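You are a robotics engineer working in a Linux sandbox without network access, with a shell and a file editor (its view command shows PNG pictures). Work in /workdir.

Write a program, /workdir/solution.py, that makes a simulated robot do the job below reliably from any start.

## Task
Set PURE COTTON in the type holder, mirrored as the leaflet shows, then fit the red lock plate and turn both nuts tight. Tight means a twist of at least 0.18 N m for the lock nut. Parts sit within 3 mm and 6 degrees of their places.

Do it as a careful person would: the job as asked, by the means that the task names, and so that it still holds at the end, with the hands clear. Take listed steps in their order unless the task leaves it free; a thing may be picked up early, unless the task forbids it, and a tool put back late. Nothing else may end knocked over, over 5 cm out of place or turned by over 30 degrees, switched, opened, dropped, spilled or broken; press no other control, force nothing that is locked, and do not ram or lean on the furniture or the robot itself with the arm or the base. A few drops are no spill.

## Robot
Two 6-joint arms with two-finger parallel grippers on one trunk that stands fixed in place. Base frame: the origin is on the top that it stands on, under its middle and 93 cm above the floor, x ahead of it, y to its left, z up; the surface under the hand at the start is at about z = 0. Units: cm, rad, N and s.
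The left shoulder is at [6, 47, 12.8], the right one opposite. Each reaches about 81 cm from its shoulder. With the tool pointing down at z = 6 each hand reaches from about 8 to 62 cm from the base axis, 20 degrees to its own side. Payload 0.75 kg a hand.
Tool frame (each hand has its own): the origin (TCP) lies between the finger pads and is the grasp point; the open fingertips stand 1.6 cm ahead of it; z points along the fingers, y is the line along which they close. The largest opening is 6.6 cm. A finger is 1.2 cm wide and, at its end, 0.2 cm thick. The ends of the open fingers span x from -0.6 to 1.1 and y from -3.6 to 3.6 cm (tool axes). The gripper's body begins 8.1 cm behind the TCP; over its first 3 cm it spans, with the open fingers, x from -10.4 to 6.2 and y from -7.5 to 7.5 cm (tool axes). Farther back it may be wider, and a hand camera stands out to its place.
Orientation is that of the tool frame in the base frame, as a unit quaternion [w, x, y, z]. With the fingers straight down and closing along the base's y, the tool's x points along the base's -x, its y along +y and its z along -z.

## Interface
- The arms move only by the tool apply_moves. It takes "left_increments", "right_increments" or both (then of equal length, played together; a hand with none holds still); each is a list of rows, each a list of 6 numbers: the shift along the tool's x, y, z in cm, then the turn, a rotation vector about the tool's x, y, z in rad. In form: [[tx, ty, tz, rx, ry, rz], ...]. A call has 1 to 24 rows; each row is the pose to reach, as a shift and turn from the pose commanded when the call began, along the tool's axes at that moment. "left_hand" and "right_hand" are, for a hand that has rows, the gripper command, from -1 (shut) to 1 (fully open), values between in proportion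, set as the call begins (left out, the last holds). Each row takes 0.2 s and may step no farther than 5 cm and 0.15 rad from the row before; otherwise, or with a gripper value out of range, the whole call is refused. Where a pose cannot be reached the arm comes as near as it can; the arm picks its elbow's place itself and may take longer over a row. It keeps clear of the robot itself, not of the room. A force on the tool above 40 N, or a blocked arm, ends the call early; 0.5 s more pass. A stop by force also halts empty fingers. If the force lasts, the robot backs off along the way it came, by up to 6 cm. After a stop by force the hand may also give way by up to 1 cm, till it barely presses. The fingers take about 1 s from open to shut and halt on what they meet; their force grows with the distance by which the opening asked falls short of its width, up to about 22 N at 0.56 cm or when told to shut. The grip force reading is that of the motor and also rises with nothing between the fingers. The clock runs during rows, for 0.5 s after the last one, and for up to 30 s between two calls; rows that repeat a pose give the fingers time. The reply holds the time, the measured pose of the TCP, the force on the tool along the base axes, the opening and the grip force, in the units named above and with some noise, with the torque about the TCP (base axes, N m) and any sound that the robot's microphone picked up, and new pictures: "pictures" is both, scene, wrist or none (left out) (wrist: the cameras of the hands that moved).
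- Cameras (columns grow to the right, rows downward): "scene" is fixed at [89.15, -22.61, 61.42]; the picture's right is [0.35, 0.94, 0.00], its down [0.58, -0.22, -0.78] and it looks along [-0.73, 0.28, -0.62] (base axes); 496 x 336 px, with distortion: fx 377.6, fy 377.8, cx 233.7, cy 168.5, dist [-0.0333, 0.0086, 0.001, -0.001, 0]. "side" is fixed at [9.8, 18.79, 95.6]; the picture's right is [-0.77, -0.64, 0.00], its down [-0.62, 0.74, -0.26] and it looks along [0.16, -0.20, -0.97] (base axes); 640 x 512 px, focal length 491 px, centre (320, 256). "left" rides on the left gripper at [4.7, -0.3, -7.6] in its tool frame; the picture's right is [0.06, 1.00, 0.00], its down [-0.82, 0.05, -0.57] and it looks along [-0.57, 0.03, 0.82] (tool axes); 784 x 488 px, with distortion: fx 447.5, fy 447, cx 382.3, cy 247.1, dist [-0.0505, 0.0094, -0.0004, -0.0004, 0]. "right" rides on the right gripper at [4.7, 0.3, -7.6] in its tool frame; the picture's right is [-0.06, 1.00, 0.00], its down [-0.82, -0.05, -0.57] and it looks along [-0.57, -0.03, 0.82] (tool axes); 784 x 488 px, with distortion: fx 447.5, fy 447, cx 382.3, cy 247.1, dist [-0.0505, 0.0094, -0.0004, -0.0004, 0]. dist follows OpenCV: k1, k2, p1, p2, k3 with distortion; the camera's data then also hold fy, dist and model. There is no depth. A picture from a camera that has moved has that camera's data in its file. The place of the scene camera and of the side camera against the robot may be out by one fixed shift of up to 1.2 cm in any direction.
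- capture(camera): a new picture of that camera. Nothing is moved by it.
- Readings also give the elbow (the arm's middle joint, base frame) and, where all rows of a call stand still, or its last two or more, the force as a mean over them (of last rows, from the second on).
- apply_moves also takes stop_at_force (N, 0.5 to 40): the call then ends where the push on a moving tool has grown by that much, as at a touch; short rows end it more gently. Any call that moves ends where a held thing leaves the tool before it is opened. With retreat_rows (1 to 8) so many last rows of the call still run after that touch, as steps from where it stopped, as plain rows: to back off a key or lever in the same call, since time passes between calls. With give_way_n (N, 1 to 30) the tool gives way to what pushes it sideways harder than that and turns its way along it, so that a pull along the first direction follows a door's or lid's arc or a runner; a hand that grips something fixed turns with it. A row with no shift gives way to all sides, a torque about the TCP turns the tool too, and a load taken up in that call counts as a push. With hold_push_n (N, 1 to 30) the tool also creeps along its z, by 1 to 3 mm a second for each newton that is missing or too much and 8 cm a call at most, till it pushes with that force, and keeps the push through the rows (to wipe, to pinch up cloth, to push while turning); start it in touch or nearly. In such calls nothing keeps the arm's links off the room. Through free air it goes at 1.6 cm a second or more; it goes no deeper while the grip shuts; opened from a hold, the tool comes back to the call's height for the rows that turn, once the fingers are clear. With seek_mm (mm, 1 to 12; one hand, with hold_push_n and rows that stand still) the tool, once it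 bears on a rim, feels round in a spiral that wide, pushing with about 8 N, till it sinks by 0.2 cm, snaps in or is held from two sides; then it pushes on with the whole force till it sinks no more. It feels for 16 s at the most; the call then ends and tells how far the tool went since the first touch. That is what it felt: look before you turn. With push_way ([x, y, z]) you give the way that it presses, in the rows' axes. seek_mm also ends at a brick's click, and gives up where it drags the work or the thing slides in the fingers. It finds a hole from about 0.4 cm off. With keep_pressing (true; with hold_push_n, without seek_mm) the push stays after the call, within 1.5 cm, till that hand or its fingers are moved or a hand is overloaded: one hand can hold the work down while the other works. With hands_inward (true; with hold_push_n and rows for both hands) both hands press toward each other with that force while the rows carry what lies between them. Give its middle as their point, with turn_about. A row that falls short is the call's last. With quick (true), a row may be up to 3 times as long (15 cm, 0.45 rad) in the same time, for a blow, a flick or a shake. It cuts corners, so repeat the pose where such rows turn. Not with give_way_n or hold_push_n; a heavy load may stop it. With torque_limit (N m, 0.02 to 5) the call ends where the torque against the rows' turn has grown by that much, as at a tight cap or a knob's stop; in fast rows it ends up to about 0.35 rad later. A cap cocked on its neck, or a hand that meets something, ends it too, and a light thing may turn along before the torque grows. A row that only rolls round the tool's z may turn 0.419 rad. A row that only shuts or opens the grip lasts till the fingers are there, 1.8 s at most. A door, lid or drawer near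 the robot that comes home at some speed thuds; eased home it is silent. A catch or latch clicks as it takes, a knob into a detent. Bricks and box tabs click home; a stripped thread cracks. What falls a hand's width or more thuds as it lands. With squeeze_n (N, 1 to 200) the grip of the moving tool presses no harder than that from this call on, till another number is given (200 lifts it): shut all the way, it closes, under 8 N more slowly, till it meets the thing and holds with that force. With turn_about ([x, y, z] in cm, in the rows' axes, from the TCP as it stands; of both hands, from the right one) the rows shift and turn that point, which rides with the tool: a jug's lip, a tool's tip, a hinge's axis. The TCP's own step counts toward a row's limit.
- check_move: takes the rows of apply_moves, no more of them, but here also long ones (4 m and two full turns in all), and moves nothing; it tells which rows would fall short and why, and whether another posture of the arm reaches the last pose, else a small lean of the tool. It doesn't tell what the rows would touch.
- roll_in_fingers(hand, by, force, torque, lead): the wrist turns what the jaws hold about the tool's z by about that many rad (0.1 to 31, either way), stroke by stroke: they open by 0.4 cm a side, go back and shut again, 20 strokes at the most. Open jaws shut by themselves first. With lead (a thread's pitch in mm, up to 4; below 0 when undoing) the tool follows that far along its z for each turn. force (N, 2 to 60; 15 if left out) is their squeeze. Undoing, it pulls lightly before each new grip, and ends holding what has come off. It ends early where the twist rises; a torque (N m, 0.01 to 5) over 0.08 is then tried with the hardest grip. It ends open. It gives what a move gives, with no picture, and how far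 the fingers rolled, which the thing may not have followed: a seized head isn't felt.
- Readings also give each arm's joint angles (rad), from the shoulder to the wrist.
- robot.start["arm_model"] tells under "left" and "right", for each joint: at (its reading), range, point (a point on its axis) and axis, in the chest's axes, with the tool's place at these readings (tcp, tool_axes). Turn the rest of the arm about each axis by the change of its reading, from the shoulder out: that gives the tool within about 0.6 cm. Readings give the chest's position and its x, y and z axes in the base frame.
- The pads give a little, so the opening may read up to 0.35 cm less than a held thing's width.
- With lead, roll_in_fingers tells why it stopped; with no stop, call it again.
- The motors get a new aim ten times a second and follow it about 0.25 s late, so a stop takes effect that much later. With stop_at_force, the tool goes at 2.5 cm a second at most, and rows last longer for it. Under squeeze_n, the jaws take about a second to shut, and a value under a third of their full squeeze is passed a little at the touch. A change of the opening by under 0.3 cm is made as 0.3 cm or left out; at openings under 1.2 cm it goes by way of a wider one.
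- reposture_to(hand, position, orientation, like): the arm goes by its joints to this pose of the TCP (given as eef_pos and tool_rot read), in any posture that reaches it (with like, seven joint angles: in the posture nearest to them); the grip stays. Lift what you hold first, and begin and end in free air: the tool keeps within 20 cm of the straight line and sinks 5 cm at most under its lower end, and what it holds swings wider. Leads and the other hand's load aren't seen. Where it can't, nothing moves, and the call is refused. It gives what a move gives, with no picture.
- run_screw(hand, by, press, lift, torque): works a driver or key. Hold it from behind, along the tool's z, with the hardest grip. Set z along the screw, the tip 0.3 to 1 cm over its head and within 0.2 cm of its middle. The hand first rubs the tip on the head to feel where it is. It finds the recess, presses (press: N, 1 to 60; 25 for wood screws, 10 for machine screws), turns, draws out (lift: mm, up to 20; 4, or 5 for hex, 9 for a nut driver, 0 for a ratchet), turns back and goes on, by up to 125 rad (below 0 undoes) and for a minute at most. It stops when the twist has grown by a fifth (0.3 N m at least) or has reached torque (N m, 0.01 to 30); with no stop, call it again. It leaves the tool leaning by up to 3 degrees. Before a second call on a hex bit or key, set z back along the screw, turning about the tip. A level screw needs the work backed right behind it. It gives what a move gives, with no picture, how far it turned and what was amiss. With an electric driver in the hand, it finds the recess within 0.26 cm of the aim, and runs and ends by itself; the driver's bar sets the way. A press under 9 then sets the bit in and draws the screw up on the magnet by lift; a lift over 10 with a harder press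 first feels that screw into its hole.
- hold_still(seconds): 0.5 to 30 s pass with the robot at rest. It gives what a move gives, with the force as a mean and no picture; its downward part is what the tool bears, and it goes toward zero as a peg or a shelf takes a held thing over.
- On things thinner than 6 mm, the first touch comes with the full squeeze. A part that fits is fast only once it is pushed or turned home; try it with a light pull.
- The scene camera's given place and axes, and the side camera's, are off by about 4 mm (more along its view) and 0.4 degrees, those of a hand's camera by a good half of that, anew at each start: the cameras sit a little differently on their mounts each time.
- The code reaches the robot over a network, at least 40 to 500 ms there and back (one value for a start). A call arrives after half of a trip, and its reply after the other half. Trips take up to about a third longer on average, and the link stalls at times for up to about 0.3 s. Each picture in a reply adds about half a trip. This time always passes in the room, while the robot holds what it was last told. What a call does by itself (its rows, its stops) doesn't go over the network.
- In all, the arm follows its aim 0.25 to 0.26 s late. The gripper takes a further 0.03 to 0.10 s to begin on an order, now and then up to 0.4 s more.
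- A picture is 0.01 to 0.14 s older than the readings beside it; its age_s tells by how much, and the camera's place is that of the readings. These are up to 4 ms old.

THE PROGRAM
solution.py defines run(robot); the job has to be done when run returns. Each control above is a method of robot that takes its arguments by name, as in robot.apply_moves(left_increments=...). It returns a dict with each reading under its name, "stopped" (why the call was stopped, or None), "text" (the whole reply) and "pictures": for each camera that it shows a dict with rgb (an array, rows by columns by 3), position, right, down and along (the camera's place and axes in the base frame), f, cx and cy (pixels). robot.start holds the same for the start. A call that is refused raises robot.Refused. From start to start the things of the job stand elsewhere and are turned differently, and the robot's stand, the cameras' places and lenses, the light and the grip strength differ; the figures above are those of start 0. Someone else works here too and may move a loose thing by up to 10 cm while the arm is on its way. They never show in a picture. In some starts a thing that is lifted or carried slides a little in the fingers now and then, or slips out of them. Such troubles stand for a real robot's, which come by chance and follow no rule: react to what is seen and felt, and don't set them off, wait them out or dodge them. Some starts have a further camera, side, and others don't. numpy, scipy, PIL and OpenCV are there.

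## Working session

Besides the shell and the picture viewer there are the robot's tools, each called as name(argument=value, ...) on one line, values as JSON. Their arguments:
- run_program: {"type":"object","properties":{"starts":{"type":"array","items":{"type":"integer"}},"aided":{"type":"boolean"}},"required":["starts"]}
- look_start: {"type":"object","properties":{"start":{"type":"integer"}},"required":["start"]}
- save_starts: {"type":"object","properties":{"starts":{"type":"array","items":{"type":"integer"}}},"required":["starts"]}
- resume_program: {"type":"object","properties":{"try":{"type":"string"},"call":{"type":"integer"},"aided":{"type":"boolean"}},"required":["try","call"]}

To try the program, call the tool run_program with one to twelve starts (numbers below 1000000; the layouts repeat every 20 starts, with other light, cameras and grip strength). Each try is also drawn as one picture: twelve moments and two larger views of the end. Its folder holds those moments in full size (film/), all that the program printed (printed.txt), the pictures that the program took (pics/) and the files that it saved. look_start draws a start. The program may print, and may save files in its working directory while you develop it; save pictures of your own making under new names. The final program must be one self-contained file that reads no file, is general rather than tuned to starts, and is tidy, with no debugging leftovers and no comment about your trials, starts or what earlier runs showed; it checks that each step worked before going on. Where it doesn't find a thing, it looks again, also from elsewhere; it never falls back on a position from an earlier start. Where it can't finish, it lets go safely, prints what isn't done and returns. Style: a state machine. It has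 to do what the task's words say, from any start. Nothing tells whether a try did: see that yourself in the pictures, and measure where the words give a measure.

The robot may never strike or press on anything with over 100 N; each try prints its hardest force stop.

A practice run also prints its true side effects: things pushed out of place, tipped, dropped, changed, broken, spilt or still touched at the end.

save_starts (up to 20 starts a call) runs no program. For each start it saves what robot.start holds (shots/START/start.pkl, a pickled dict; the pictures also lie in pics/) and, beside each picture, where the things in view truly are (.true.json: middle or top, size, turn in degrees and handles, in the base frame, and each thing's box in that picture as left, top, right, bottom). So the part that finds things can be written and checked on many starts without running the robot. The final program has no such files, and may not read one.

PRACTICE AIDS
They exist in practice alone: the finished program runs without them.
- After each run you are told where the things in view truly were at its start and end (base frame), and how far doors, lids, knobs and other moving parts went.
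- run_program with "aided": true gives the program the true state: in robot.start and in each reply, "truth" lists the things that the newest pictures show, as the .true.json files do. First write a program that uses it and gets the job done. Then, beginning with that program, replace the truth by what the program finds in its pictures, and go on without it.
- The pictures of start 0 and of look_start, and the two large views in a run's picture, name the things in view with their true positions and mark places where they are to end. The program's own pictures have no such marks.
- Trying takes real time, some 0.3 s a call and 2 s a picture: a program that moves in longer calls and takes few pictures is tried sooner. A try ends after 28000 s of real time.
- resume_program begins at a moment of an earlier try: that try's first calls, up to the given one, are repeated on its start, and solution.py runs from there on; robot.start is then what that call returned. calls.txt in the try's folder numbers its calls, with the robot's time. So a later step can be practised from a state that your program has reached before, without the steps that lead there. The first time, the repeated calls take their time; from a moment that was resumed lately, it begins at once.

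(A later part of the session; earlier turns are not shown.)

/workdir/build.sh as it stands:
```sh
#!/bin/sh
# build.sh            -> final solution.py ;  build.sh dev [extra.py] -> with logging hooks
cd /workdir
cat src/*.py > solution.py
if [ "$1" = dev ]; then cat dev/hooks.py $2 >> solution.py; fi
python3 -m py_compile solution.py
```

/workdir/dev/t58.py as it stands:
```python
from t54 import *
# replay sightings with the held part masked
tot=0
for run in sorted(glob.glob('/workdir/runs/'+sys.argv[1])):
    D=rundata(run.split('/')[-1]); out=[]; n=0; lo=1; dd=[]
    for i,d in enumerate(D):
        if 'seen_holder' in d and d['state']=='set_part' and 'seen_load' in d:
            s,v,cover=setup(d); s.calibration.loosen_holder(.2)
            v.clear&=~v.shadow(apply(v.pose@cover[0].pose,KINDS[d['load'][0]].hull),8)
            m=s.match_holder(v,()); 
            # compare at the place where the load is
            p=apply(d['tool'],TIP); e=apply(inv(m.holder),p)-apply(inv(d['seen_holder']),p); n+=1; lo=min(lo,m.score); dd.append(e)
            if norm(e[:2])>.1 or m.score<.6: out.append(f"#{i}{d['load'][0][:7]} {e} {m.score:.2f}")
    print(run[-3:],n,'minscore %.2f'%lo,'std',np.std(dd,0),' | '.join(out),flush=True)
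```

```bash
cd /workdir; cat src/a_geom.py src/g_plan.py
```

```text
"""Set PURE COTTON in the type holder, fit the lock plate and tighten both nuts.

Lengths are in cm and angles in rad. A pose is a 4x4 matrix. The arms' readings are corrected by a
model that is fitted to pictures of the holder; every grasp and every fit is guided by the hand's camera.
"""
import collections
import itertools

import cv2
import numpy as np
from scipy.ndimage import binary_fill_holes
from scipy.spatial.transform import Rotation

X, Y, Z = np.eye(3)
DEG = np.pi / 180


# ---------------------------------------------------------------- geometry

def rot(vector):
    return cv2.Rodrigues(np.asarray(vector, float))[0]


def rotvec(matrix):
    return Rotation.from_matrix(matrix).as_rotvec()


def pose(rotation=np.eye(3), position=(0, 0, 0)):
    """One pose, or an array of poses from arrays of rotations or positions."""
    out = np.zeros(np.broadcast_shapes(np.shape(rotation)[:-2], np.shape(position)[:-1]) + (4, 4))
    out[..., :3, :3], out[..., :3, 3], out[..., 3, 3] = rotation, position, 1
    return out


def shift(x, y, z):
    return pose(position=(x, y, z))


def flat_pose(x, y, z, yaw):
    return pose(rot(Z * yaw), (x, y, z))


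def inv(T):
    return np.linalg.inv(T)


def apply(T, points):
    return np.asarray(points, float) @ T[:3, :3].T + T[:3, 3]


def carry(poses, points):
    """The points as they stand at each of an array of poses."""
    return points @ np.swapaxes(poses[..., :3, :3], -1, -2) + poses[..., None, :3, 3]


def twist_to_pose(twist):
    return pose(rot(twist[3:]), twist[:3])


def pose_to_twist(T):
    return np.r_[T[:3, 3], rotvec(T[:3, :3])]


def yaw_of(T):
    return np.arctan2(T[1, 0], T[0, 0])


def tilt_of(T):
    return np.arccos(np.clip(T[2, 2], -1, 1))


def unit(vector):
    return vector / (np.linalg.norm(vector, axis=-1, keepdims=True) + 1e-12)


def norm(vector):
    return np.linalg.norm(vector, axis=-1)


def wrap(angle, period=2 * np.pi):
    return (angle + period / 2) % period - period / 2


def angle_between(a, b):
    return np.arccos(np.clip((unit(a) * unit(b)).sum(-1), -1, 1))


def turn_between(a, b):
    """The shortest rotation that takes direction a to direction b."""
    axis = np.cross(a, b)
    return rot(unit(axis) * np.arctan2(norm(axis), np.dot(a, b)))


def corners(low, high):
    return grid(*zip(low, high))


def grid(*steps):
    return np.array(list(itertools.product(*steps)), float)


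def box_distance(points, low, high):
    """Signed distance of points from an axis-aligned box."""
    d = np.maximum(np.asarray(low) - points, points - np.asarray(high))
    return norm(np.maximum(d, 0)) + np.minimum(d.max(-1), 0)


# ---------------------------------------------------------------- choosing grips and viewpoints

DOWN = np.diag([-1., 1, -1])
ATTITUDES = np.array([rot(Z * yaw) @ DOWN @ rot(Y * pitch) @ rot(X * lean)
                      for yaw, pitch, lean in grid(range(0, 360, 15), range(-24, 49, 12), range(-30, 31, 15)) * DEG])
APPROACH = shift(0, 0, -5)

# `tool` is the hand's pose in the part's frame before it shuts, `hold` the part's in the hand's afterward.
# With no `opening` the fingers stand shut beside the part, to push it.
Grip = collections.namedtuple('Grip', 'arm part tool hold opening fitting cost')
# `spot` is where the part is left: in the holder's frame if it goes to a `place`, else in the base frame.
Plan = collections.namedtuple('Plan', 'grip place spot cost')


def viewpoints(arm, terrain, targets, distance):
    """Tool poses in which the camera has one of the targets in free sight, and its lines of sight."""
    mount = arm.mount()
    ray = mount[:3, :3] @ unit(np.array([0, -0.37 if arm.load else -0.14, 1]))
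    tools = pose(ATTITUDES, np.reshape(targets, (-1, 1, 3)) - ATTITUDES @ (mount[:3, 3] + ray * distance)).reshape(-1, 4, 4)
    tools = tools[arm.can_reach(tools)]
    sight = carry(tools, mount[:3, 3] + np.outer(np.linspace(0, distance - 5, 8), ray))
    tools = tools[(terrain.headroom(tools, arm.FULL_GAP, arm.load) > 2.5) & (terrain.over(sight, 0).min(-1) > 0)]
    return tools, tools[:, :3, :3] @ ray


def can_approach(arm, terrain, tools):
    """Whether the hand gets to these poses, from where it hovers and looks."""
    hovers = tools @ APPROACH
    return arm.can_reach(tools) & arm.can_reach(hovers, 0.3) & terrain.hand_fits(hovers, [arm.FULL_GAP])


def grips_of(bench, arms, part):
    """All ways to take hold of a part that are in reach and leave the hand room."""
    terrain, kind, grips = bench.terrain(without=part), part.kind, []
    depth = kind.depth if part.upright else max(kind.depth, 0.3 * (kind is not PLATE))
    for (k, axis), sign in itertools.product(enumerate(kind.closings), (1, -1)):
        y = part.pose[:3, :3] @ axis * sign
        if abs(y[2]) > 0.5:
            continue
        down, width = unit(y * y[2] - Z), np.ptp(kind.hull @ axis)
        pitch, skew = (grid(range(-40, 41, 10), [0] if kind in (NUT, PLATE) else [0, -20, 20]) * DEG).T
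        z = Rotation.from_rotvec(np.outer(pitch, y)).apply(down)
        tips = part.centre + np.outer(depth - 0.53 * abs(np.sin(pitch)), down)
        square = pose(np.stack([np.cross(y, z), y + 0 * z, z], -1), tips) @ shift(*-TIP)
        tools = pose(Rotation.from_rotvec(np.outer(skew, down)).as_matrix() @ square[:, :3, :3], tips) @ shift(*-TIP)
        costs = 3 * abs(pitch) + 4 * pitch ** 2 + 15 * abs(skew)
        fitting = (part.upright and k < kind.fitting) & (skew == 0) & (abs(pitch) < (25 if kind is NUT else 45) * DEG)
        for arm in arms:
            left = can_approach(arm, terrain, tools)
            for room, dearer in ((2., 0), (1.1, 3)):
                opening = min(width + room, arm.FULL_GAP)
                fits = left & terrain.hand_fits(tools, (width + 0.5, opening)) & terrain.hand_fits(tools @ shift(0, 0, -2), [opening])
                grips += [Grip(arm, part, inv(part.pose) @ tools[n], inv(square[n]) @ part.pose, opening,
                               fitting[n], costs[n] + dearer + 0.5 * arm.effort(tools[n])) for n in np.flatnonzero(fits)]
                left &= ~fits & (skew == 0)
    return grips


def plan_fit(bench, grips, place):
    """The cheapest of these grips with which the part goes straight to its place."""
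    plans = []
    for arm in {grip.arm for grip in grips if grip.fitting}:
        options = [(grip, place.spot @ turn) for grip in grips if grip.fitting and grip.arm is arm for turn in place.kind.turns]
        tools = bench.holder @ np.array([spot for _, spot in options]) @ inv(np.array([grip.hold for grip, _ in options]))
        good = arm.can_reach(tools, 1.5) & arm.can_reach(shift(0, 0, 6) @ tools, 0.2)
        good &= bench.terrain().hand_fits(tools, [3], FINGER_POINTS[FINGER_POINTS[:, 2] < -1])
        costs = np.array([grip.cost for grip, _ in options]) + 0.3 * arm.effort(tools) + 3 * (~arm.can_reach(tools, 3))
        plans += [Plan(options[n][0], place, options[n][1], costs[n]) for n in np.flatnonzero(good)]
    return min(plans, key=lambda plan: plan.cost, default=None)


def ways_to_rest(part):
    """Attitudes for putting a part down: (as it is let go, as it comes to rest, cost).

    A part that is let go within 20 degrees of standing on a side falls onto that side.
    """
    R = part.pose[:3, :3]
    sides = [side for side in np.vstack([np.eye(3), -np.eye(3)]) if side[2] == 0]
    if part.kind is NUT and R[2, 2] > -0.98:
        sides = [unit(R[2] * (1, 1, 0))]
    ups = [(Z, 0)] if R[2, 2] > -0.5 else []
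    if R[2, 2] < 0.5:
        ups += [(side, 20) for side in sides if (R @ side)[2] > 0.5 or R[2, 2] <= -0.5]
    for up, cost in ups:
        turn = rotvec(turn_between(R @ up, Z))
        for short in (0, 10 * DEG, 20 * DEG):
            if not short or short < norm(turn) - 20 * DEG:
                yield rot(turn - short * unit(turn)) @ R, rot(turn) @ R, cost + 8 * short


def can_go_on(bench, arms, part):
    """Whether a part that lay so could be set, or if it lies on its side, be stood up."""
    grips = grips_of(bench, arms, part)
    if part.upright:
        return all(plan_fit(bench, grips, place) for place in [p for p in bench.places if p.kind is part.kind and not p.filled][:1])
    return tilt_of(part.pose) < 0.2 or any(grip.tool[2, 2] < -0.55 for grip in grips)


def plan_put(bench, arms, grips, anyhow=False):
    """A grip and a free spot on the mat where the part lies better for what comes next.

    With `anyhow` any spot will do, at worst the one that the part came from.
    """
    if not grips:
        return None
    part = grips[0].part
    terrain, kind = bench.terrain(without=part), part.kind
    radius = norm(kind.size[:2]) / 2
    spots = apply(bench.mat, grid(np.arange(-16, 16.1, 1.5), np.arange(-22.5, 23, 1.5), [MAT_TOP]))
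    spots = spots[(terrain.over(spots, radius + 1.6) > -0.1) & (beyond_mat(bench.mat, spots) < -radius - 0.8)]
    nearness = 0.15 * norm(spots[:, :2] - (27, 0)) + 0.05 * norm(spots - part.centre)
    spots, nearness = spots[np.argsort(nearness)[:70]], np.sort(nearness)[:70]
    yaws = turns(2, np.arange(0, 360, 20) * DEG)
    options = [(grip.cost + cost, grip, let_go, rest) for grip in grips for let_go, rest, cost in ways_to_rest(part)
               if (let_go @ grip.hold[:3, :3].T)[2, 2] < -np.cos(46 * DEG)]
    checks = 0
    for cost, grip, let_go, rest in sorted(options, key=lambda option: option[0])[:60 if len(spots) else 0]:
        def lying(R):
            lowest = ((kind.hull - kind.middle) @ R.T)[:, 2].min()
            return (pose(yaws @ R, spots[:, None] - Z * lowest) @ shift(*-kind.middle)).reshape(-1, 4, 4)

        tools = lying(let_go) @ inv(grip.hold)
        good = grip.arm.can_reach(tools, 2) & grip.arm.can_reach(shift(0, 0, 6) @ tools)
        good[good] = terrain.hand_fits(tools[good], (2.5, grip.opening))
        costs = np.repeat(nearness, len(yaws)) + 0.3 * grip.arm.effort(tools) + np.where(good, 0, np.inf)
        for _ in range(6):
            n = costs.argmin()
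            if np.isinf(costs[n]) or checks > 60:
                break
            checks += 1
            there, part.pose = part.pose, lying(rest)[n]
            better = can_go_on(bench, arms, part) or anyhow and checks > 12
            part.pose = there
            if better:
                return Plan(grip, None, lying(let_go)[n], cost + costs[n])
            costs[n % len(yaws)::len(yaws)] += 5
            costs[n - n % len(yaws):][:len(yaws)] += 1
    return Plan(grips[0], None, part.pose, 0) if anyhow else None


def plan_push(bench, arms, part):
    """A push on one side of a part that has no room for a grip, which slides it to where it has."""
    around, terrain, hull, there = bench.terrain(), bench.terrain(without=part), part.hull, part.pose
    sides = [unit(axis * (sign, sign, 0)) for axis in there[:3, :3].T for sign in (1, -1) if abs(axis[2]) < 0.5]
    plans = []
    for way, length in itertools.product(sides, (2.5, 4.5)):
        steps = pose(position=np.outer(np.linspace(0, length, 4), way))
        part.pose = steps[-1] @ there
        over_edge = beyond_mat(bench.mat, part.centre) > -1.5 and hull[:, 2].min() > MAT_TOP / 2
        room = not over_edge and terrain.over(carry(steps[1:], hull), 0).min() > -0.4 and len(grips_of(bench, arms, part))
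        part.pose = there
        tip = part.centre + way * (((hull - part.centre) @ way).min() - 1.1)
        tools = pose(ATTITUDES, (*tip[:2], hull[:, 2].min() + 0.35)) @ shift(*-TIP)
        stroke = shift(*way * 0.6) @ steps[:, None] @ tools
        for arm in arms if room else []:
            good = can_approach(arm, around, tools) & around.hand_fits(tools, [0]) & (arm.can_reach(stroke) & terrain.hand_fits(stroke, [0])).all(0)
            costs = 6 * angle_between(tools[:, :3, 2], -Z) + 0.3 * arm.effort(tools) - np.log(room)
            plans += [Plan(Grip(arm, part, inv(there) @ tools[n], None, 0, False, costs[n]), None, steps[-1] @ there, costs[n])
                      for n in np.flatnonzero(good)]
    return min(plans, key=lambda plan: plan.cost, default=None)
```

```bash
cd /workdir; cat src/d_find.py
```

```text
# ---------------------------------------------------------------- finding things in pictures

class Part:
    """A loose part. It is not `sure` while only a patch of its colour has been seen."""

    def __init__(self, kind, T, sure=True, distance=0.):
        self.kind, self.pose, self.sure, self.distance = kind, T, sure, distance

    @property
    def centre(self):
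        return apply(self.pose, self.kind.middle)

    @property
    def hull(self):
        return apply(self.pose, self.kind.hull)

    @property
    def upright(self):
        return self.sure and self.kind.fitting > 0 and tilt_of(self.pose) < 6 * DEG


GROUND = np.arange(0, 70, 0.25), np.arange(-42, 42, 0.25)
GROUND_POINTS = np.stack(np.meshgrid(*GROUND, [0.]), -1)[:, :, 0]


def beyond_mat(mat, points):
    """How far points lie outside the mat's edge; negative on the mat."""
    return box_distance(apply(inv(mat), points)[..., :2], -MAT_SIZE / 2, MAT_SIZE / 2)


def best_rectangle(evidence, size, yaws, z):
    """The rectangle on the ground with most evidence inside and least around it: (score, pose)."""
    steps = np.arange(-int(2 * norm(size)) - 6, int(2 * norm(size)) + 7) / 4
    spots = np.stack(np.meshgrid(steps, steps), -1)
    best = -1, None
    for yaw in yaws:
        outside = box_distance(spots @ rot(Z * yaw)[:2, :2], -size / 2, size / 2)
        kernel = np.clip(-4 * outside, -1, 1) * (outside < 1.5)
        score = cv2.filter2D(evidence.astype(np.float32), -1, kernel / abs(kernel).sum(), borderType=cv2.BORDER_CONSTANT)
        at = np.unravel_index(score.argmax(), score.shape)
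        if score[at] > best[0]:
            best = score[at], flat_pose(*GROUND_POINTS[at][:2], z, yaw)
    return best


def find_mat(views):
    green, seen = np.moveaxis([view.rectify(view.green, shift(0, 0, MAT_TOP), *GROUND) for view in views], 1, 0)
    share = (green * seen).sum(0) / np.maximum(seen.sum(0), 1)
    evidence = (np.minimum(3 * share, 1.5) - 0.5) * seen.any(0)
    score, mat = best_rectangle(evidence, MAT_SIZE, np.arange(-12, 13) * DEG, 0)
    return mat if score > 0.25 else None


def find_holder(view, mat):
    """The holder's rough pose, which may be half a turn out, as the grey rectangle on the mat."""
    evidence = np.where(view.green, -1., np.where(view.brass | view.red, 0.4, 1))
    evidence, seen = view.rectify(evidence, shift(0, 0, MAT_TOP + FLOOR), *GROUND)
    on_mat = np.clip(-beyond_mat(mat, GROUND_POINTS) / 2, 0, 1)
    evidence = np.where(evidence > 0, evidence * on_mat, 2 * evidence) * seen
    score, holder = best_rectangle(evidence, HOLDER_SIZE + 0.6, np.arange(0, 180, 3) * DEG, MAT_TOP)
    return holder if score > 0.3 else None


class Glyphs:
    """Every type's face in every turn, to be matched with pictures of a plane at ten pixels a cm."""
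    HALF = 13

    def __init__(self):
        steps = np.arange(-self.HALF, self.HALF + 1) / 10
        spots = np.stack(np.meshgrid(steps, steps), -1)
        self.entries = [(kind, yaw) for kind in TYPES.values() for yaw in np.arange(0, kind.period - 0.01, 7.5 * DEG)]
        masks, faces = [], []
        for kind, yaw in self.entries:
            own = spots @ rot(Z * yaw)[:2, :2]
            mask = (abs(own) < kind.size[:2] / 2 - 0.05).all(-1)
            face = cv2.remap(cv2.GaussianBlur(kind.glyph, (0, 0), 2.5), np.float32(own * 40 + 59.5), None, cv2.INTER_LINEAR)
            masks.append(mask.ravel() / np.sqrt(mask.sum()))
            faces.append(unit(((face - face[mask].mean()) * mask).ravel()))
        self.masks, self.faces = np.float32(masks).T, np.float32(faces).T

    def read(self, view, plane, half_extent):
        """Faces that lie in the plane this near to its origin, best first: (score, kind, the type's pose)."""
        xs, ys = (np.arange(-count, count + 1) / 10 for count in np.int32(np.multiply(half_extent, 10)) + self.HALF)
        grey = cv2.GaussianBlur(view.grey, (0, 0), view.scale(plane[:3, 3]) / 30)
        (grey, seen), (brass, _) = (view.rectify(image, plane, xs, ys) for image in (grey, view.warm))
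        whole = cv2.erode(np.uint8(seen), cv2.getStructuringElement(cv2.MORPH_ELLIPSE, (19, 19))) > 0
        spots = np.argwhere(((cv2.blur(brass, (13, 13)) > 0.85) & whole)[self.HALF:-self.HALF, self.HALF:-self.HALF])
        if not len(spots):
            return []
        windows = np.lib.stride_tricks.sliding_window_view(grey - grey.mean(), (2 * self.HALF + 1,) * 2)
        patches = windows[spots[:, 0], spots[:, 1]].reshape(len(spots), -1)
        contrast = patches ** 2 @ np.float32(self.masks > 0) - (patches @ self.masks) ** 2
        scores = patches @ self.faces / np.sqrt(np.maximum(contrast, 0) + 3000)
        best, found = scores.max(1), []
        while best.max() > 0.55:
            at = best.argmax()
            kind, yaw = self.entries[scores[at].argmax()]
            row, column = spots[at] + self.HALF
            found.append((best[at], kind, plane @ flat_pose(xs[column], ys[row], -TYPE_HEIGHT, yaw)))
            best[norm(spots - spots[at]) < 15] = 0
        return found


GLYPHS = Glyphs()
ON_LEVEL = np.array([0.4, 0.4, 0.1, 0.01, 0.01, 0.12])


def fitted(view, kind, T, spread=ON_LEVEL, reaches=(6, 4, 3, 2), cover=()):
    body = Body(kind.shape, T, spread)
    fit(view, [body], reaches, cover)
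    return body


def fitted_any_way(view, kind, T, spread=ON_LEVEL, reaches=(6, 4, 3, 2), cover=()):
    """The best fit of a part in this pose, or turned to another in which it looks nearly the same."""
    body = fitted(view, kind, T, spread, reaches, cover)
    return max([body] + [fitted(view, kind, body.pose @ turn, spread, reaches, cover) for turn in kind.alike], key=lambda body: body.score)


def filled(view, kind, T):
    """How much of the part's silhouette has its colour; nothing if too little of it is in sight."""
    shadow = view.shadow(apply(T, kind.hull))
    seen = shadow & view.clear
    return (view.red if kind is PLATE else view.warm)[seen].mean() if seen.sum() > 0.75 * shadow.sum() else 0


def patches_of(view, mask):
    """The connected patches of a mask."""
    mask = cv2.morphologyEx(np.uint8(mask & view.clear), cv2.MORPH_OPEN, np.ones((3, 3)))
    count, labels, stats, _ = cv2.connectedComponentsWithStats(cv2.morphologyEx(mask, cv2.MORPH_CLOSE, np.ones((5, 5))))
    return [labels == k for k in range(1, count) if stats[k, cv2.CC_STAT_AREA] > 200]


def lumps_of(view, patch):
    """The middle pixels of those parts of a patch that are wide enough to be a type or a nut."""
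    solid = np.uint8(binary_fill_holes(patch))
    scale = view.scale(view.on_plane(np.argwhere(patch).mean(0)[::-1], MAT_TOP + 1)[0])
    width = cv2.GaussianBlur(cv2.distanceTransform(solid, cv2.DIST_L2, 5), (0, 0), 0.3 * scale) / scale
    while width.max() > 0.42:
        row, column = np.unravel_index(width.argmax(), width.shape)
        yield np.array([column, row], float)
        cv2.circle(width, (int(column), int(row)), int(2.3 * scale), 0, -1)


def resting_point(view, pixel, mat, height):
    """The point that a pixel shows, taking it to be this high over the mat or the table."""
    point = view.on_plane(pixel, MAT_TOP + height)[0]
    return point if beyond_mat(mat, point) < 0 else view.on_plane(pixel, height)[0]


def find_types(view, mat, patch):
    """The types in a patch that stand on the mat."""
    footprint = view.on_plane(np.argwhere(patch)[::5, ::-1], MAT_TOP + TYPE_HEIGHT)
    low, high = footprint.min(0), footprint.max(0)
    for _, kind, T in GLYPHS.read(view, shift(*(low + high) / 2), np.clip((high - low)[:2] / 2 - 0.4, 0.2, 6)):
        if beyond_mat(mat, T[:3, 3]) < 0.8:
            body = fitted_any_way(view, kind, T, reaches=(3, 2, 2))
            if body.score > 0.5 and filled(view, kind, body.pose) > 0.85:
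                yield Part(kind, body.pose)


def find_flat(view, mat, kind, patch, middle):
    """The nut or the plate if that, lying flat on the mat, is what the patch shows there."""
    point = view.on_plane(middle, MAT_TOP + kind.middle[2])[0]
    starts = [shift(*point - kind.middle)]
    if kind is PLATE:
        (x, y), sides, angle = cv2.minAreaRect(np.float32(view.on_plane(np.argwhere(patch)[::3, ::-1], point[2])[:, :2]))
        middle, unseen = flat_pose(x, y, MAT_TOP, angle * DEG + (sides[0] > sides[1]) * np.pi / 2), kind.size[1] - max(sides)
        starts = [middle @ shift(0, share * unseen, 0) for share in (0, -0.5, 0.5)]
    spread = ON_LEVEL * (1, 1, 1, 1, 1, kind is PLATE)
    body = max((fitted_any_way(view, kind, T, spread, (10, 6, 3, 2)) for T in starts), key=lambda body: body.score)
    if body.score > (0.7 if kind is PLATE else 0.6) and filled(view, kind, body.pose) > 0.85 and beyond_mat(mat, body.pose[:3, 3]) < -0.4:
        return Part(kind, body.pose)


def uncovered(view, parts):
    """The pixels that none of these parts fills."""
    free = np.ones(view.clear.shape, bool)
    for part in parts:
        free &= ~view.shadow(part.hull, 1 + 0.22 * view.scale(part.centre))
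    return free


def find_parts(view, mat, known):
    """The parts in the picture besides the known ones; what does not lie as usual comes back unsure."""
    def unsure(kind, pixel):
        return Part(kind, shift(*resting_point(view, pixel, mat, kind.middle[2]) - kind.middle), sure=False)

    ground = apply(inv(mat), view.ground(MAT_TOP))[..., :2]
    near = (ground > -MAT_SIZE / 2 - (12, 8)).all(-1) & (ground < MAT_SIZE / 2 + (4.6, 12)).all(-1)
    brass = near & (view.brass | view.warm & (abs(ground) < MAT_SIZE / 2 - 0.9).all(-1))
    brass &= uncovered(view, [part for part in known if part.kind is not PLATE])
    found = [part for patch in patches_of(view, brass) for part in find_types(view, mat, patch)]
    for patch in patches_of(view, brass & uncovered(view, found)):
        for middle in lumps_of(view, patch):
            found.append(find_flat(view, mat, NUT, patch, middle) or unsure(BLOCK, middle))
    for patch in patches_of(view, near & view.red & uncovered(view, known)):
        middle = np.argwhere(patch).mean(0)[::-1]
        if patch.sum() > 12 * view.scale(view.on_plane(middle, MAT_TOP)[0]) ** 2:
            found.append(find_flat(view, mat, PLATE, patch, middle) or unsure(PLATE, middle))
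    for part in found:
        part.distance = norm(part.centre - view.pose[:3, 3])
    return found


def apart(view, one, other):
    """How far apart two sightings are across the line of sight; a plate's middle is less certain."""
    if (one.kind is PLATE) != (other.kind is PLATE):
        return np.inf
    return norm(view.project(one.centre) - view.project(other.centre)) / view.scale(one.centre) / (3 if one.kind is PLATE else 1)


def levelled(part, within=9 * DEG):
    """The part with the axis that is nearly upright made quite upright, if it has one."""
    axes = np.vstack([part.pose[:3, :3].T, -part.pose[:3, :3].T])
    up = axes[axes[:, 2].argmax()]
    if up[2] > np.cos(within):
        part.pose = pose(turn_between(up, Z) @ part.pose[:3, :3], part.centre) @ shift(*-part.kind.middle)
    return part


def read_block(block, views, outward):
    """The type that a block is, if a view shows its face, and whether it is clear which side that is.

    Else it stays a block, whose face is taken to be the side that was least seen to be plain.
    """
    faces, guesses, steps = [], [], np.linspace(-0.6, 0.6, 13)
    for k, sign in itertools.product(range(3), (1, -1)):
        normal, along = sign * np.eye(3)[k], np.eye(3)[k - 1]
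        size = np.roll(block.kind.size, 1 - k)[[0, 2, 1]]
        plane = block.pose @ pose(np.c_[along, np.cross(normal, along), normal], block.kind.middle + normal * size[2] / 2)
        contrasts = []
        for view in views:
            grey, seen = view.rectify(view.grey, plane, steps, steps)
            if angle_between(plane[:3, 2], view.pose[:3, 3] - plane[:3, 3]) < 74 * DEG and seen.all():
                contrasts.append(np.ptp(np.log(np.percentile(grey, (12, 88)) + 10)))
                for score, kind, T in GLYPHS.read(view, plane @ shift(0, 0, 0.08), (0.4, 0.4))[:1]:
                    askew = wrap(yaw_of(inv(plane) @ T), np.pi / 2)
                    if score > 0.68 and abs(askew) < 17 * DEG and contrasts[-1] > 0.3:
                        faces.append((score, Part(kind, T @ pose(rot(-Z * askew)))))
        unplain = min(contrasts, default=0.55 if plane[2, 2] > -0.8 else 0.42)
        likely = min(unplain, 0.7) * (1 if size[2] > 1.8 else 0.6) + 0.02 * plane[:3, 2] @ outward
        guesses.append((likely, Part(block_kind(size), plane @ shift(0, 0, -size[2]))))
    ranked = sorted(faces or guesses, key=lambda option: -option[0])
    return ranked[0][1], bool(faces) or ranked[0][0] > ranked[1][0] + 0.07


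def attitudes(most_tilt, yaws):
    """Rotations that tilt a part by up to so many degrees in all directions, in each of these yaws."""
    tilts = [rot(Z * way) @ X * tilt * DEG for tilt in range(0, most_tilt + 1, 11)
             for way in np.linspace(0, 2 * np.pi, int(33 * np.sin(tilt * DEG)) + 1, endpoint=False)]
    return [rot(tilt) @ rot(Z * yaw * DEG) for tilt in tilts for yaw in yaws]


def meeting_point(views, pixels, weights):
    """The point nearest to the lines of sight through these pixels."""
    eyes = np.array([view.pose[:3, 3] for view in views])
    rays = unit(np.array([view.on_plane(pixel, 0)[0] for view, pixel in zip(views, pixels)]) - eyes)
    across = (np.eye(3) - rays[:, :, None] * rays[:, None]) * np.reshape(weights, (-1, 1, 1))
    return np.linalg.lstsq(across.sum(0), np.einsum('nij,nj->i', across, eyes), rcond=None)[0]


def fit_in_all(views, part, rounds):
    """Move a part till it agrees with pictures from different sides; returns how well it does."""
    kind = part.kind
    for spread, reaches in [((0.25, 0.1), (7, 5, 3))] * rounds + [((0.1, 0.012), (4, 2))]:
        bodies = [fitted(view, kind, part.pose, np.repeat(spread, 3), reaches) for view in views]
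        weights = [body.score ** 4 + 1e-3 for body in bodies]
        centre = meeting_point(views, [view.project(apply(body.pose, kind.middle)) for view, body in zip(views, bodies)], weights)
        turn = np.average([rotvec(body.pose[:3, :3] @ part.pose[:3, :3].T) for body in bodies], 0, weights)
        part.pose = pose(rot(turn) @ part.pose[:3, :3], centre) @ shift(*-kind.middle)
    scores = sorted(body.score * filled(view, kind, body.pose) for view, body in zip(views, bodies))
    return np.mean(scores[len(views) > 2:])


def likely_poses(views, kind, point):
    """The attitudes and places near a point in which a part's edges best meet those of the pictures."""
    options = []
    for R in {BLOCK: attitudes(55, range(0, 90, 10)), NUT: attitudes(176, [0]), PLATE: attitudes(33, range(0, 180, 6))}[kind]:
        body = Body(kind.shape, pose(R, point) @ shift(*-kind.middle))
        edges = [visible_edges(view, view.pose, body, [])[1:] for view in views]
        if min(len(pixels) for pixels, _ in edges) > 20:
            best = [best_shifts(view, pixels[::2], normals[::2], int((1.6 if kind is PLATE else 1.1) * view.scale(point)), keep=1)[0]
                    for view, (pixels, normals) in zip(views, edges)]
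            scores = np.array([score for score, _, _ in best])
            centre = meeting_point(views, [view.project(point) + by for view, (_, _, by) in zip(views, best)], scores ** 4 + 1e-4)
            options.append((scores.sum(), Part(kind, pose(R, centre) @ shift(*-kind.middle))))
    parts = [part for _, part in sorted(options, key=lambda option: -option[0])]
    return parts[:8] + [part for part in parts[8:] if tilt_of(part.pose) < DEG][:3]


def identify(views, vague, point):
    """The part, lying in any way near a point, that pictures from different sides show best: (score, part)."""
    def best_of(parts, rounds):
        return max(((fit_in_all(views, part, rounds), part) for part in parts), key=lambda option: option[0], default=(0, None))

    options = []
    for kind in [PLATE] if vague is PLATE else [BLOCK, NUT]:
        score, part = best_of(likely_poses(views, kind, point), 2)
        if part and kind is BLOCK:
            middle = part.pose @ shift(*kind.middle)
            kinds = [block_kind(np.roll((width, 2.16, 2.16), k)) for width in (1.65, 1.85, 2.05) for k in range(3)]
            score, part = best_of([Part(kind, middle @ shift(*-kind.middle)) for kind in kinds], 2)
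        elif part:
            flips = [part.pose @ pose(rot(axis * np.pi), kind.middle) @ shift(*-kind.middle) for axis in (0 * X, X, Y, Z)]
            score, part = best_of([Part(kind, T) for T in flips if kind is NUT or T[2, 2] >= 0], 1)
        options.append((score, part))
    return max(options, key=lambda option: option[0])


def searched(view, part, spread, reach, cover):
    """The best fit of a part that may have been shifted over its level by some pixels."""
    bodies = []
    for camera in [view.pose] + camera_guesses(view, [Body(part.kind.shape, part.pose)], reach, cover=cover):
        moved = apply(view.pose @ inv(camera), part.centre)
        start = shift(*view.on_plane(view.project(moved), part.centre[2])[0] - part.centre) @ part.pose
        bodies.append(fitted(view, part.kind, start, spread, cover=cover))
    return fitted_any_way(view, part.kind, max(bodies, key=lambda body: body.score).pose, spread, cover=cover)


def searched_flat_nut(view, centre, *search):
    """The best fit of a nut that lies flat, which is upside down if the collar shows on top."""
    upright, over = (searched(view, Part(NUT, pose(rot(X * angle), centre) @ shift(*-NUT.middle)), *search) for angle in (0, np.pi))
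    collar = Body(NUT_COLLAR, over.pose)
    fit(view, [collar], (2,))
    return over if collar.score > 0.65 else upright
```

```bash
cd /workdir/dev; time python3 t58.py '031*'
```

```text
160 45 minscore 0.67 std [0.01 0.01 0.01] 
161 46 minscore 0.76 std [0.01 0.   0.02] 
162 46 minscore 0.76 std [0.01 0.   0.01] 
163 51 minscore 0.62 std [0.01 0.01 0.02] 
164 46 minscore 0.72 std [0.03 0.01 0.01] #100P [-0.13  0.01  0.03] 0.72
165 45 minscore 0.74 std [0.01 0.01 0.02] 
166 45 minscore 0.74 std [0.01 0.   0.01] 
167 48 minscore 0.68 std [0.02 0.02 0.02] #105lock pl [ 0.16 -0.12 -0.11] 0.77
168 45 minscore 0.81 std [0.01 0.01 0.01] 
179 45 minscore 0.68 std [0.04 0.01 0.01] #29O [ 0.28  0.01 -0.02] 0.68
real	2m1.999s
user	2m1.920s
sys	0m0.431s
```

```bash
cd /workdir/runs; grep -A3 "look #10[3-8] " 031_start167/log.txt | grep "look\|holder\|place\|load" | cut -c1-140; echo;  grep -A3 "look #\(2[6-9]\|3[0-2]\) " 031_start179/log.txt | grep "look\|holder\|place\|load" | cut -c1-140; echo; grep -A3 "look #\(9[89]\|10[0-2]\) " 031_start164/log.txt | grep "look\|holder\|place\|load" | cut -c1-140; cd ../dev; cat show.py
```

```text
   look #103 right t=749
      holder 0.74 off [ 0.16 -0.01  0.01  0.1   0.71 -0.18] at [29.21 -4.41] -90.2 true [28.9, -4.2] -90.0
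      place P 0.69 n79 off [-0.04 -0.01 -0.    0.01 -0.01  0.09]
      place diamond 0.86 n64 off [ 0.02  0.01  0.   -0.01  0.01  0.29]
   look #104 right t=754
   look #105 right t=768
      load 0.92 n123 vs plan [-0.01 -0.06  0.16 -0.6   0.05  0.07] gap 4.84
      holder 0.67 off [ 0.01 -0.17  0.05 -0.14  0.78 -0.68] at [29.03 -4.42] -90.9 true [28.9, -4.2] -90.0
   look #106 right t=772
      load 0.93 n123 vs plan [-0.01 -0.06  0.17 -0.57  0.01  0.09] gap 4.84
      holder 0.82 off [-0.01  0.07  0.05  0.49 -0.02  1.15] at [29.1  -4.41] -89.7 true [28.9, -4.2] -90.0
   look #107 right t=784
      load 0.93 n122 vs plan [-0.01 -0.05  0.18 -0.59 -0.07  0.06] gap 4.84
      holder 0.71 off [-0.    0.02  0.08  0.35  0.    0.28] at [29.12 -4.41] -89.4 true [28.9, -4.2] -90.0
   look #108 right t=790
      holder 0.78 off [-0.17 -0.12 -0.05  0.28  0.11 -0.36] at [29.01 -4.24] -89.8 true [28.9, -4.2] -90.0
      place lock plate 0.93 n98 off [-0.   -0.02  0.01 -0.04  0.01 -0.36]

   look #26 left t=150
      holder 0.82 off [-0.03 -0.04  0.05 -0.41  0.22 -0.03] at [28.79 -4.44] -90.1 true [29.0, -4.4] -90.0
      place N 0.96 n112 off [ 0.27  0.01 -0.05  0.36 -0.23  0.29]
   look #27 left t=154
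   look #28 left t=170
      load 0.90 n95 vs plan [ 0.04 -0.    0.06 -0.07  0.36 -0.04] gap 2.13
      holder 0.77 off [-0.11  0.06  0.14 -0.22 -0.2  -0.06] at [28.86 -4.33] -90.2 true [29.0, -4.4] -90.0
   look #29 left t=173
      load 0.91 n97 vs plan [ 0.07 -0.01  0.05 -0.23  0.01 -0.04] gap 2.13
      holder 0.81 off [ 0.28  0.   -0.01 -0.15  0.52 -0.01] at [28.86 -4.62] -90.2 true [29.0, -4.4] -90.0
   look #30 left t=181
      load 0.76 n95 vs plan [-0.04 -0.01  0.12 -0.26  0.59 -0.12] gap 2.13
      holder 0.77 off [-0.07  0.01  0.07 -0.31  0.24  0.21] at [28.87 -4.55] -90.0 true [29.0, -4.4] -90.0
   look #31 left t=187
      holder 0.81 off [-0.   -0.06  0.03  0.    0.56 -0.19] at [28.81 -4.54] -90.2 true [29.0, -4.4] -90.0
      place O 0.90 n95 off [ 0.05 -0.03  0.    0.02  0.02 -0.11]
   look #32 left t=191

   look #98 right t=750
      load 0.94 n86 vs plan [ 0.06 -0.01 -0.09 -0.31 -0.4   0.09] gap 2.11
      holder 0.85 off [ 0.01  0.06  0.13  0.51 -0.33 -0.13] at [33.72  0.33] -90.9 true [34.0, 1.0] -90.0
   look #99 right t=753
      load 0.93 n86 vs plan [ 0.07 -0.01 -0.08 -0.39 -0.49  0.16] gap 2.11
      holder 0.81 off [-0.01  0.03  0.19  0.56 -0.25  0.11] at [33.76  0.34] -90.8 true [34.0, 1.0] -90.0
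   look #100 right t=762
      load 0.91 n86 vs plan [ 0.06 -0.   -0.12 -0.26 -0.65  0.17] gap 2.11
      holder 0.76 off [-0.03  0.03  0.18  0.65  0.04 -0.08] at [33.79  0.36] -90.9 true [34.0, 1.0] -90.0
   look #101 right t=769
      holder 0.83 off [ 0.01 -0.07  0.15  0.61 -0.27  0.11] at [33.73  0.36] -90.8 true [34.0, 1.0] -90.0
      place P 0.83 n113 off [-0.05  0.01  0.   -0.01 -0.01  0.  ]
   look #102 right t=773
from exp import *
# show.py RUN i j k ... : views with the known parts drawn
V=runviews(sys.argv[1]); ims=[]
KINDS={**TYPES,'lock plate':PLATE,'lock nut':NUT,'type':BLOCK}
for i in map(int,sys.argv[2:]):
    v=V[i]; d=v.d; B=[Body(KINDS[n].shape,T) for n,T,s in d['parts'] if s]
    if 'seen_load' in d: B.append(Body(KINDS[d['load'][0]].shape,inv(d['mount'])@d['seen_load'],held=True))
    if 'seen_holder' in d: B.append(Body(HOLDER,d['seen_holder']))
    im=v.rgb[:,:,::-1].copy()
    for b in B:
        for p in visible_edges(v,v.pose,b,B)[1]: im[int(round(p[1])),int(round(p[0]))]=(255,0,255)
    ims.append(label(im,f"#{i} {d['state']} t={d['time']:.0f}"))
sheet(ims,2 if len(ims)<5 else 3,sc=1 if len(ims)<5 else .7)
```

```bash
cd /workdir; rm -rf runs/*/pics; ./build.sh; cp solution.py backups/final_a.py; wc solution.py; awk 'length>150' solution.py | wc -l; grep -n "print(\|open(\|pickle\|truth" solution.py
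```

```text
  2208  13716 111152 solution.py
3
1723:                print(f'{state.__name__}: {trouble}')
2078:        print(f'the {place.kind.name} does not sit in its place')
2192:                print(f'finish: {trouble}')
2195:        print('Not done: ' + '; '.join(undone) + '.' if undone else 'The type is set, the plate is fitted and both nuts are tight.')
```

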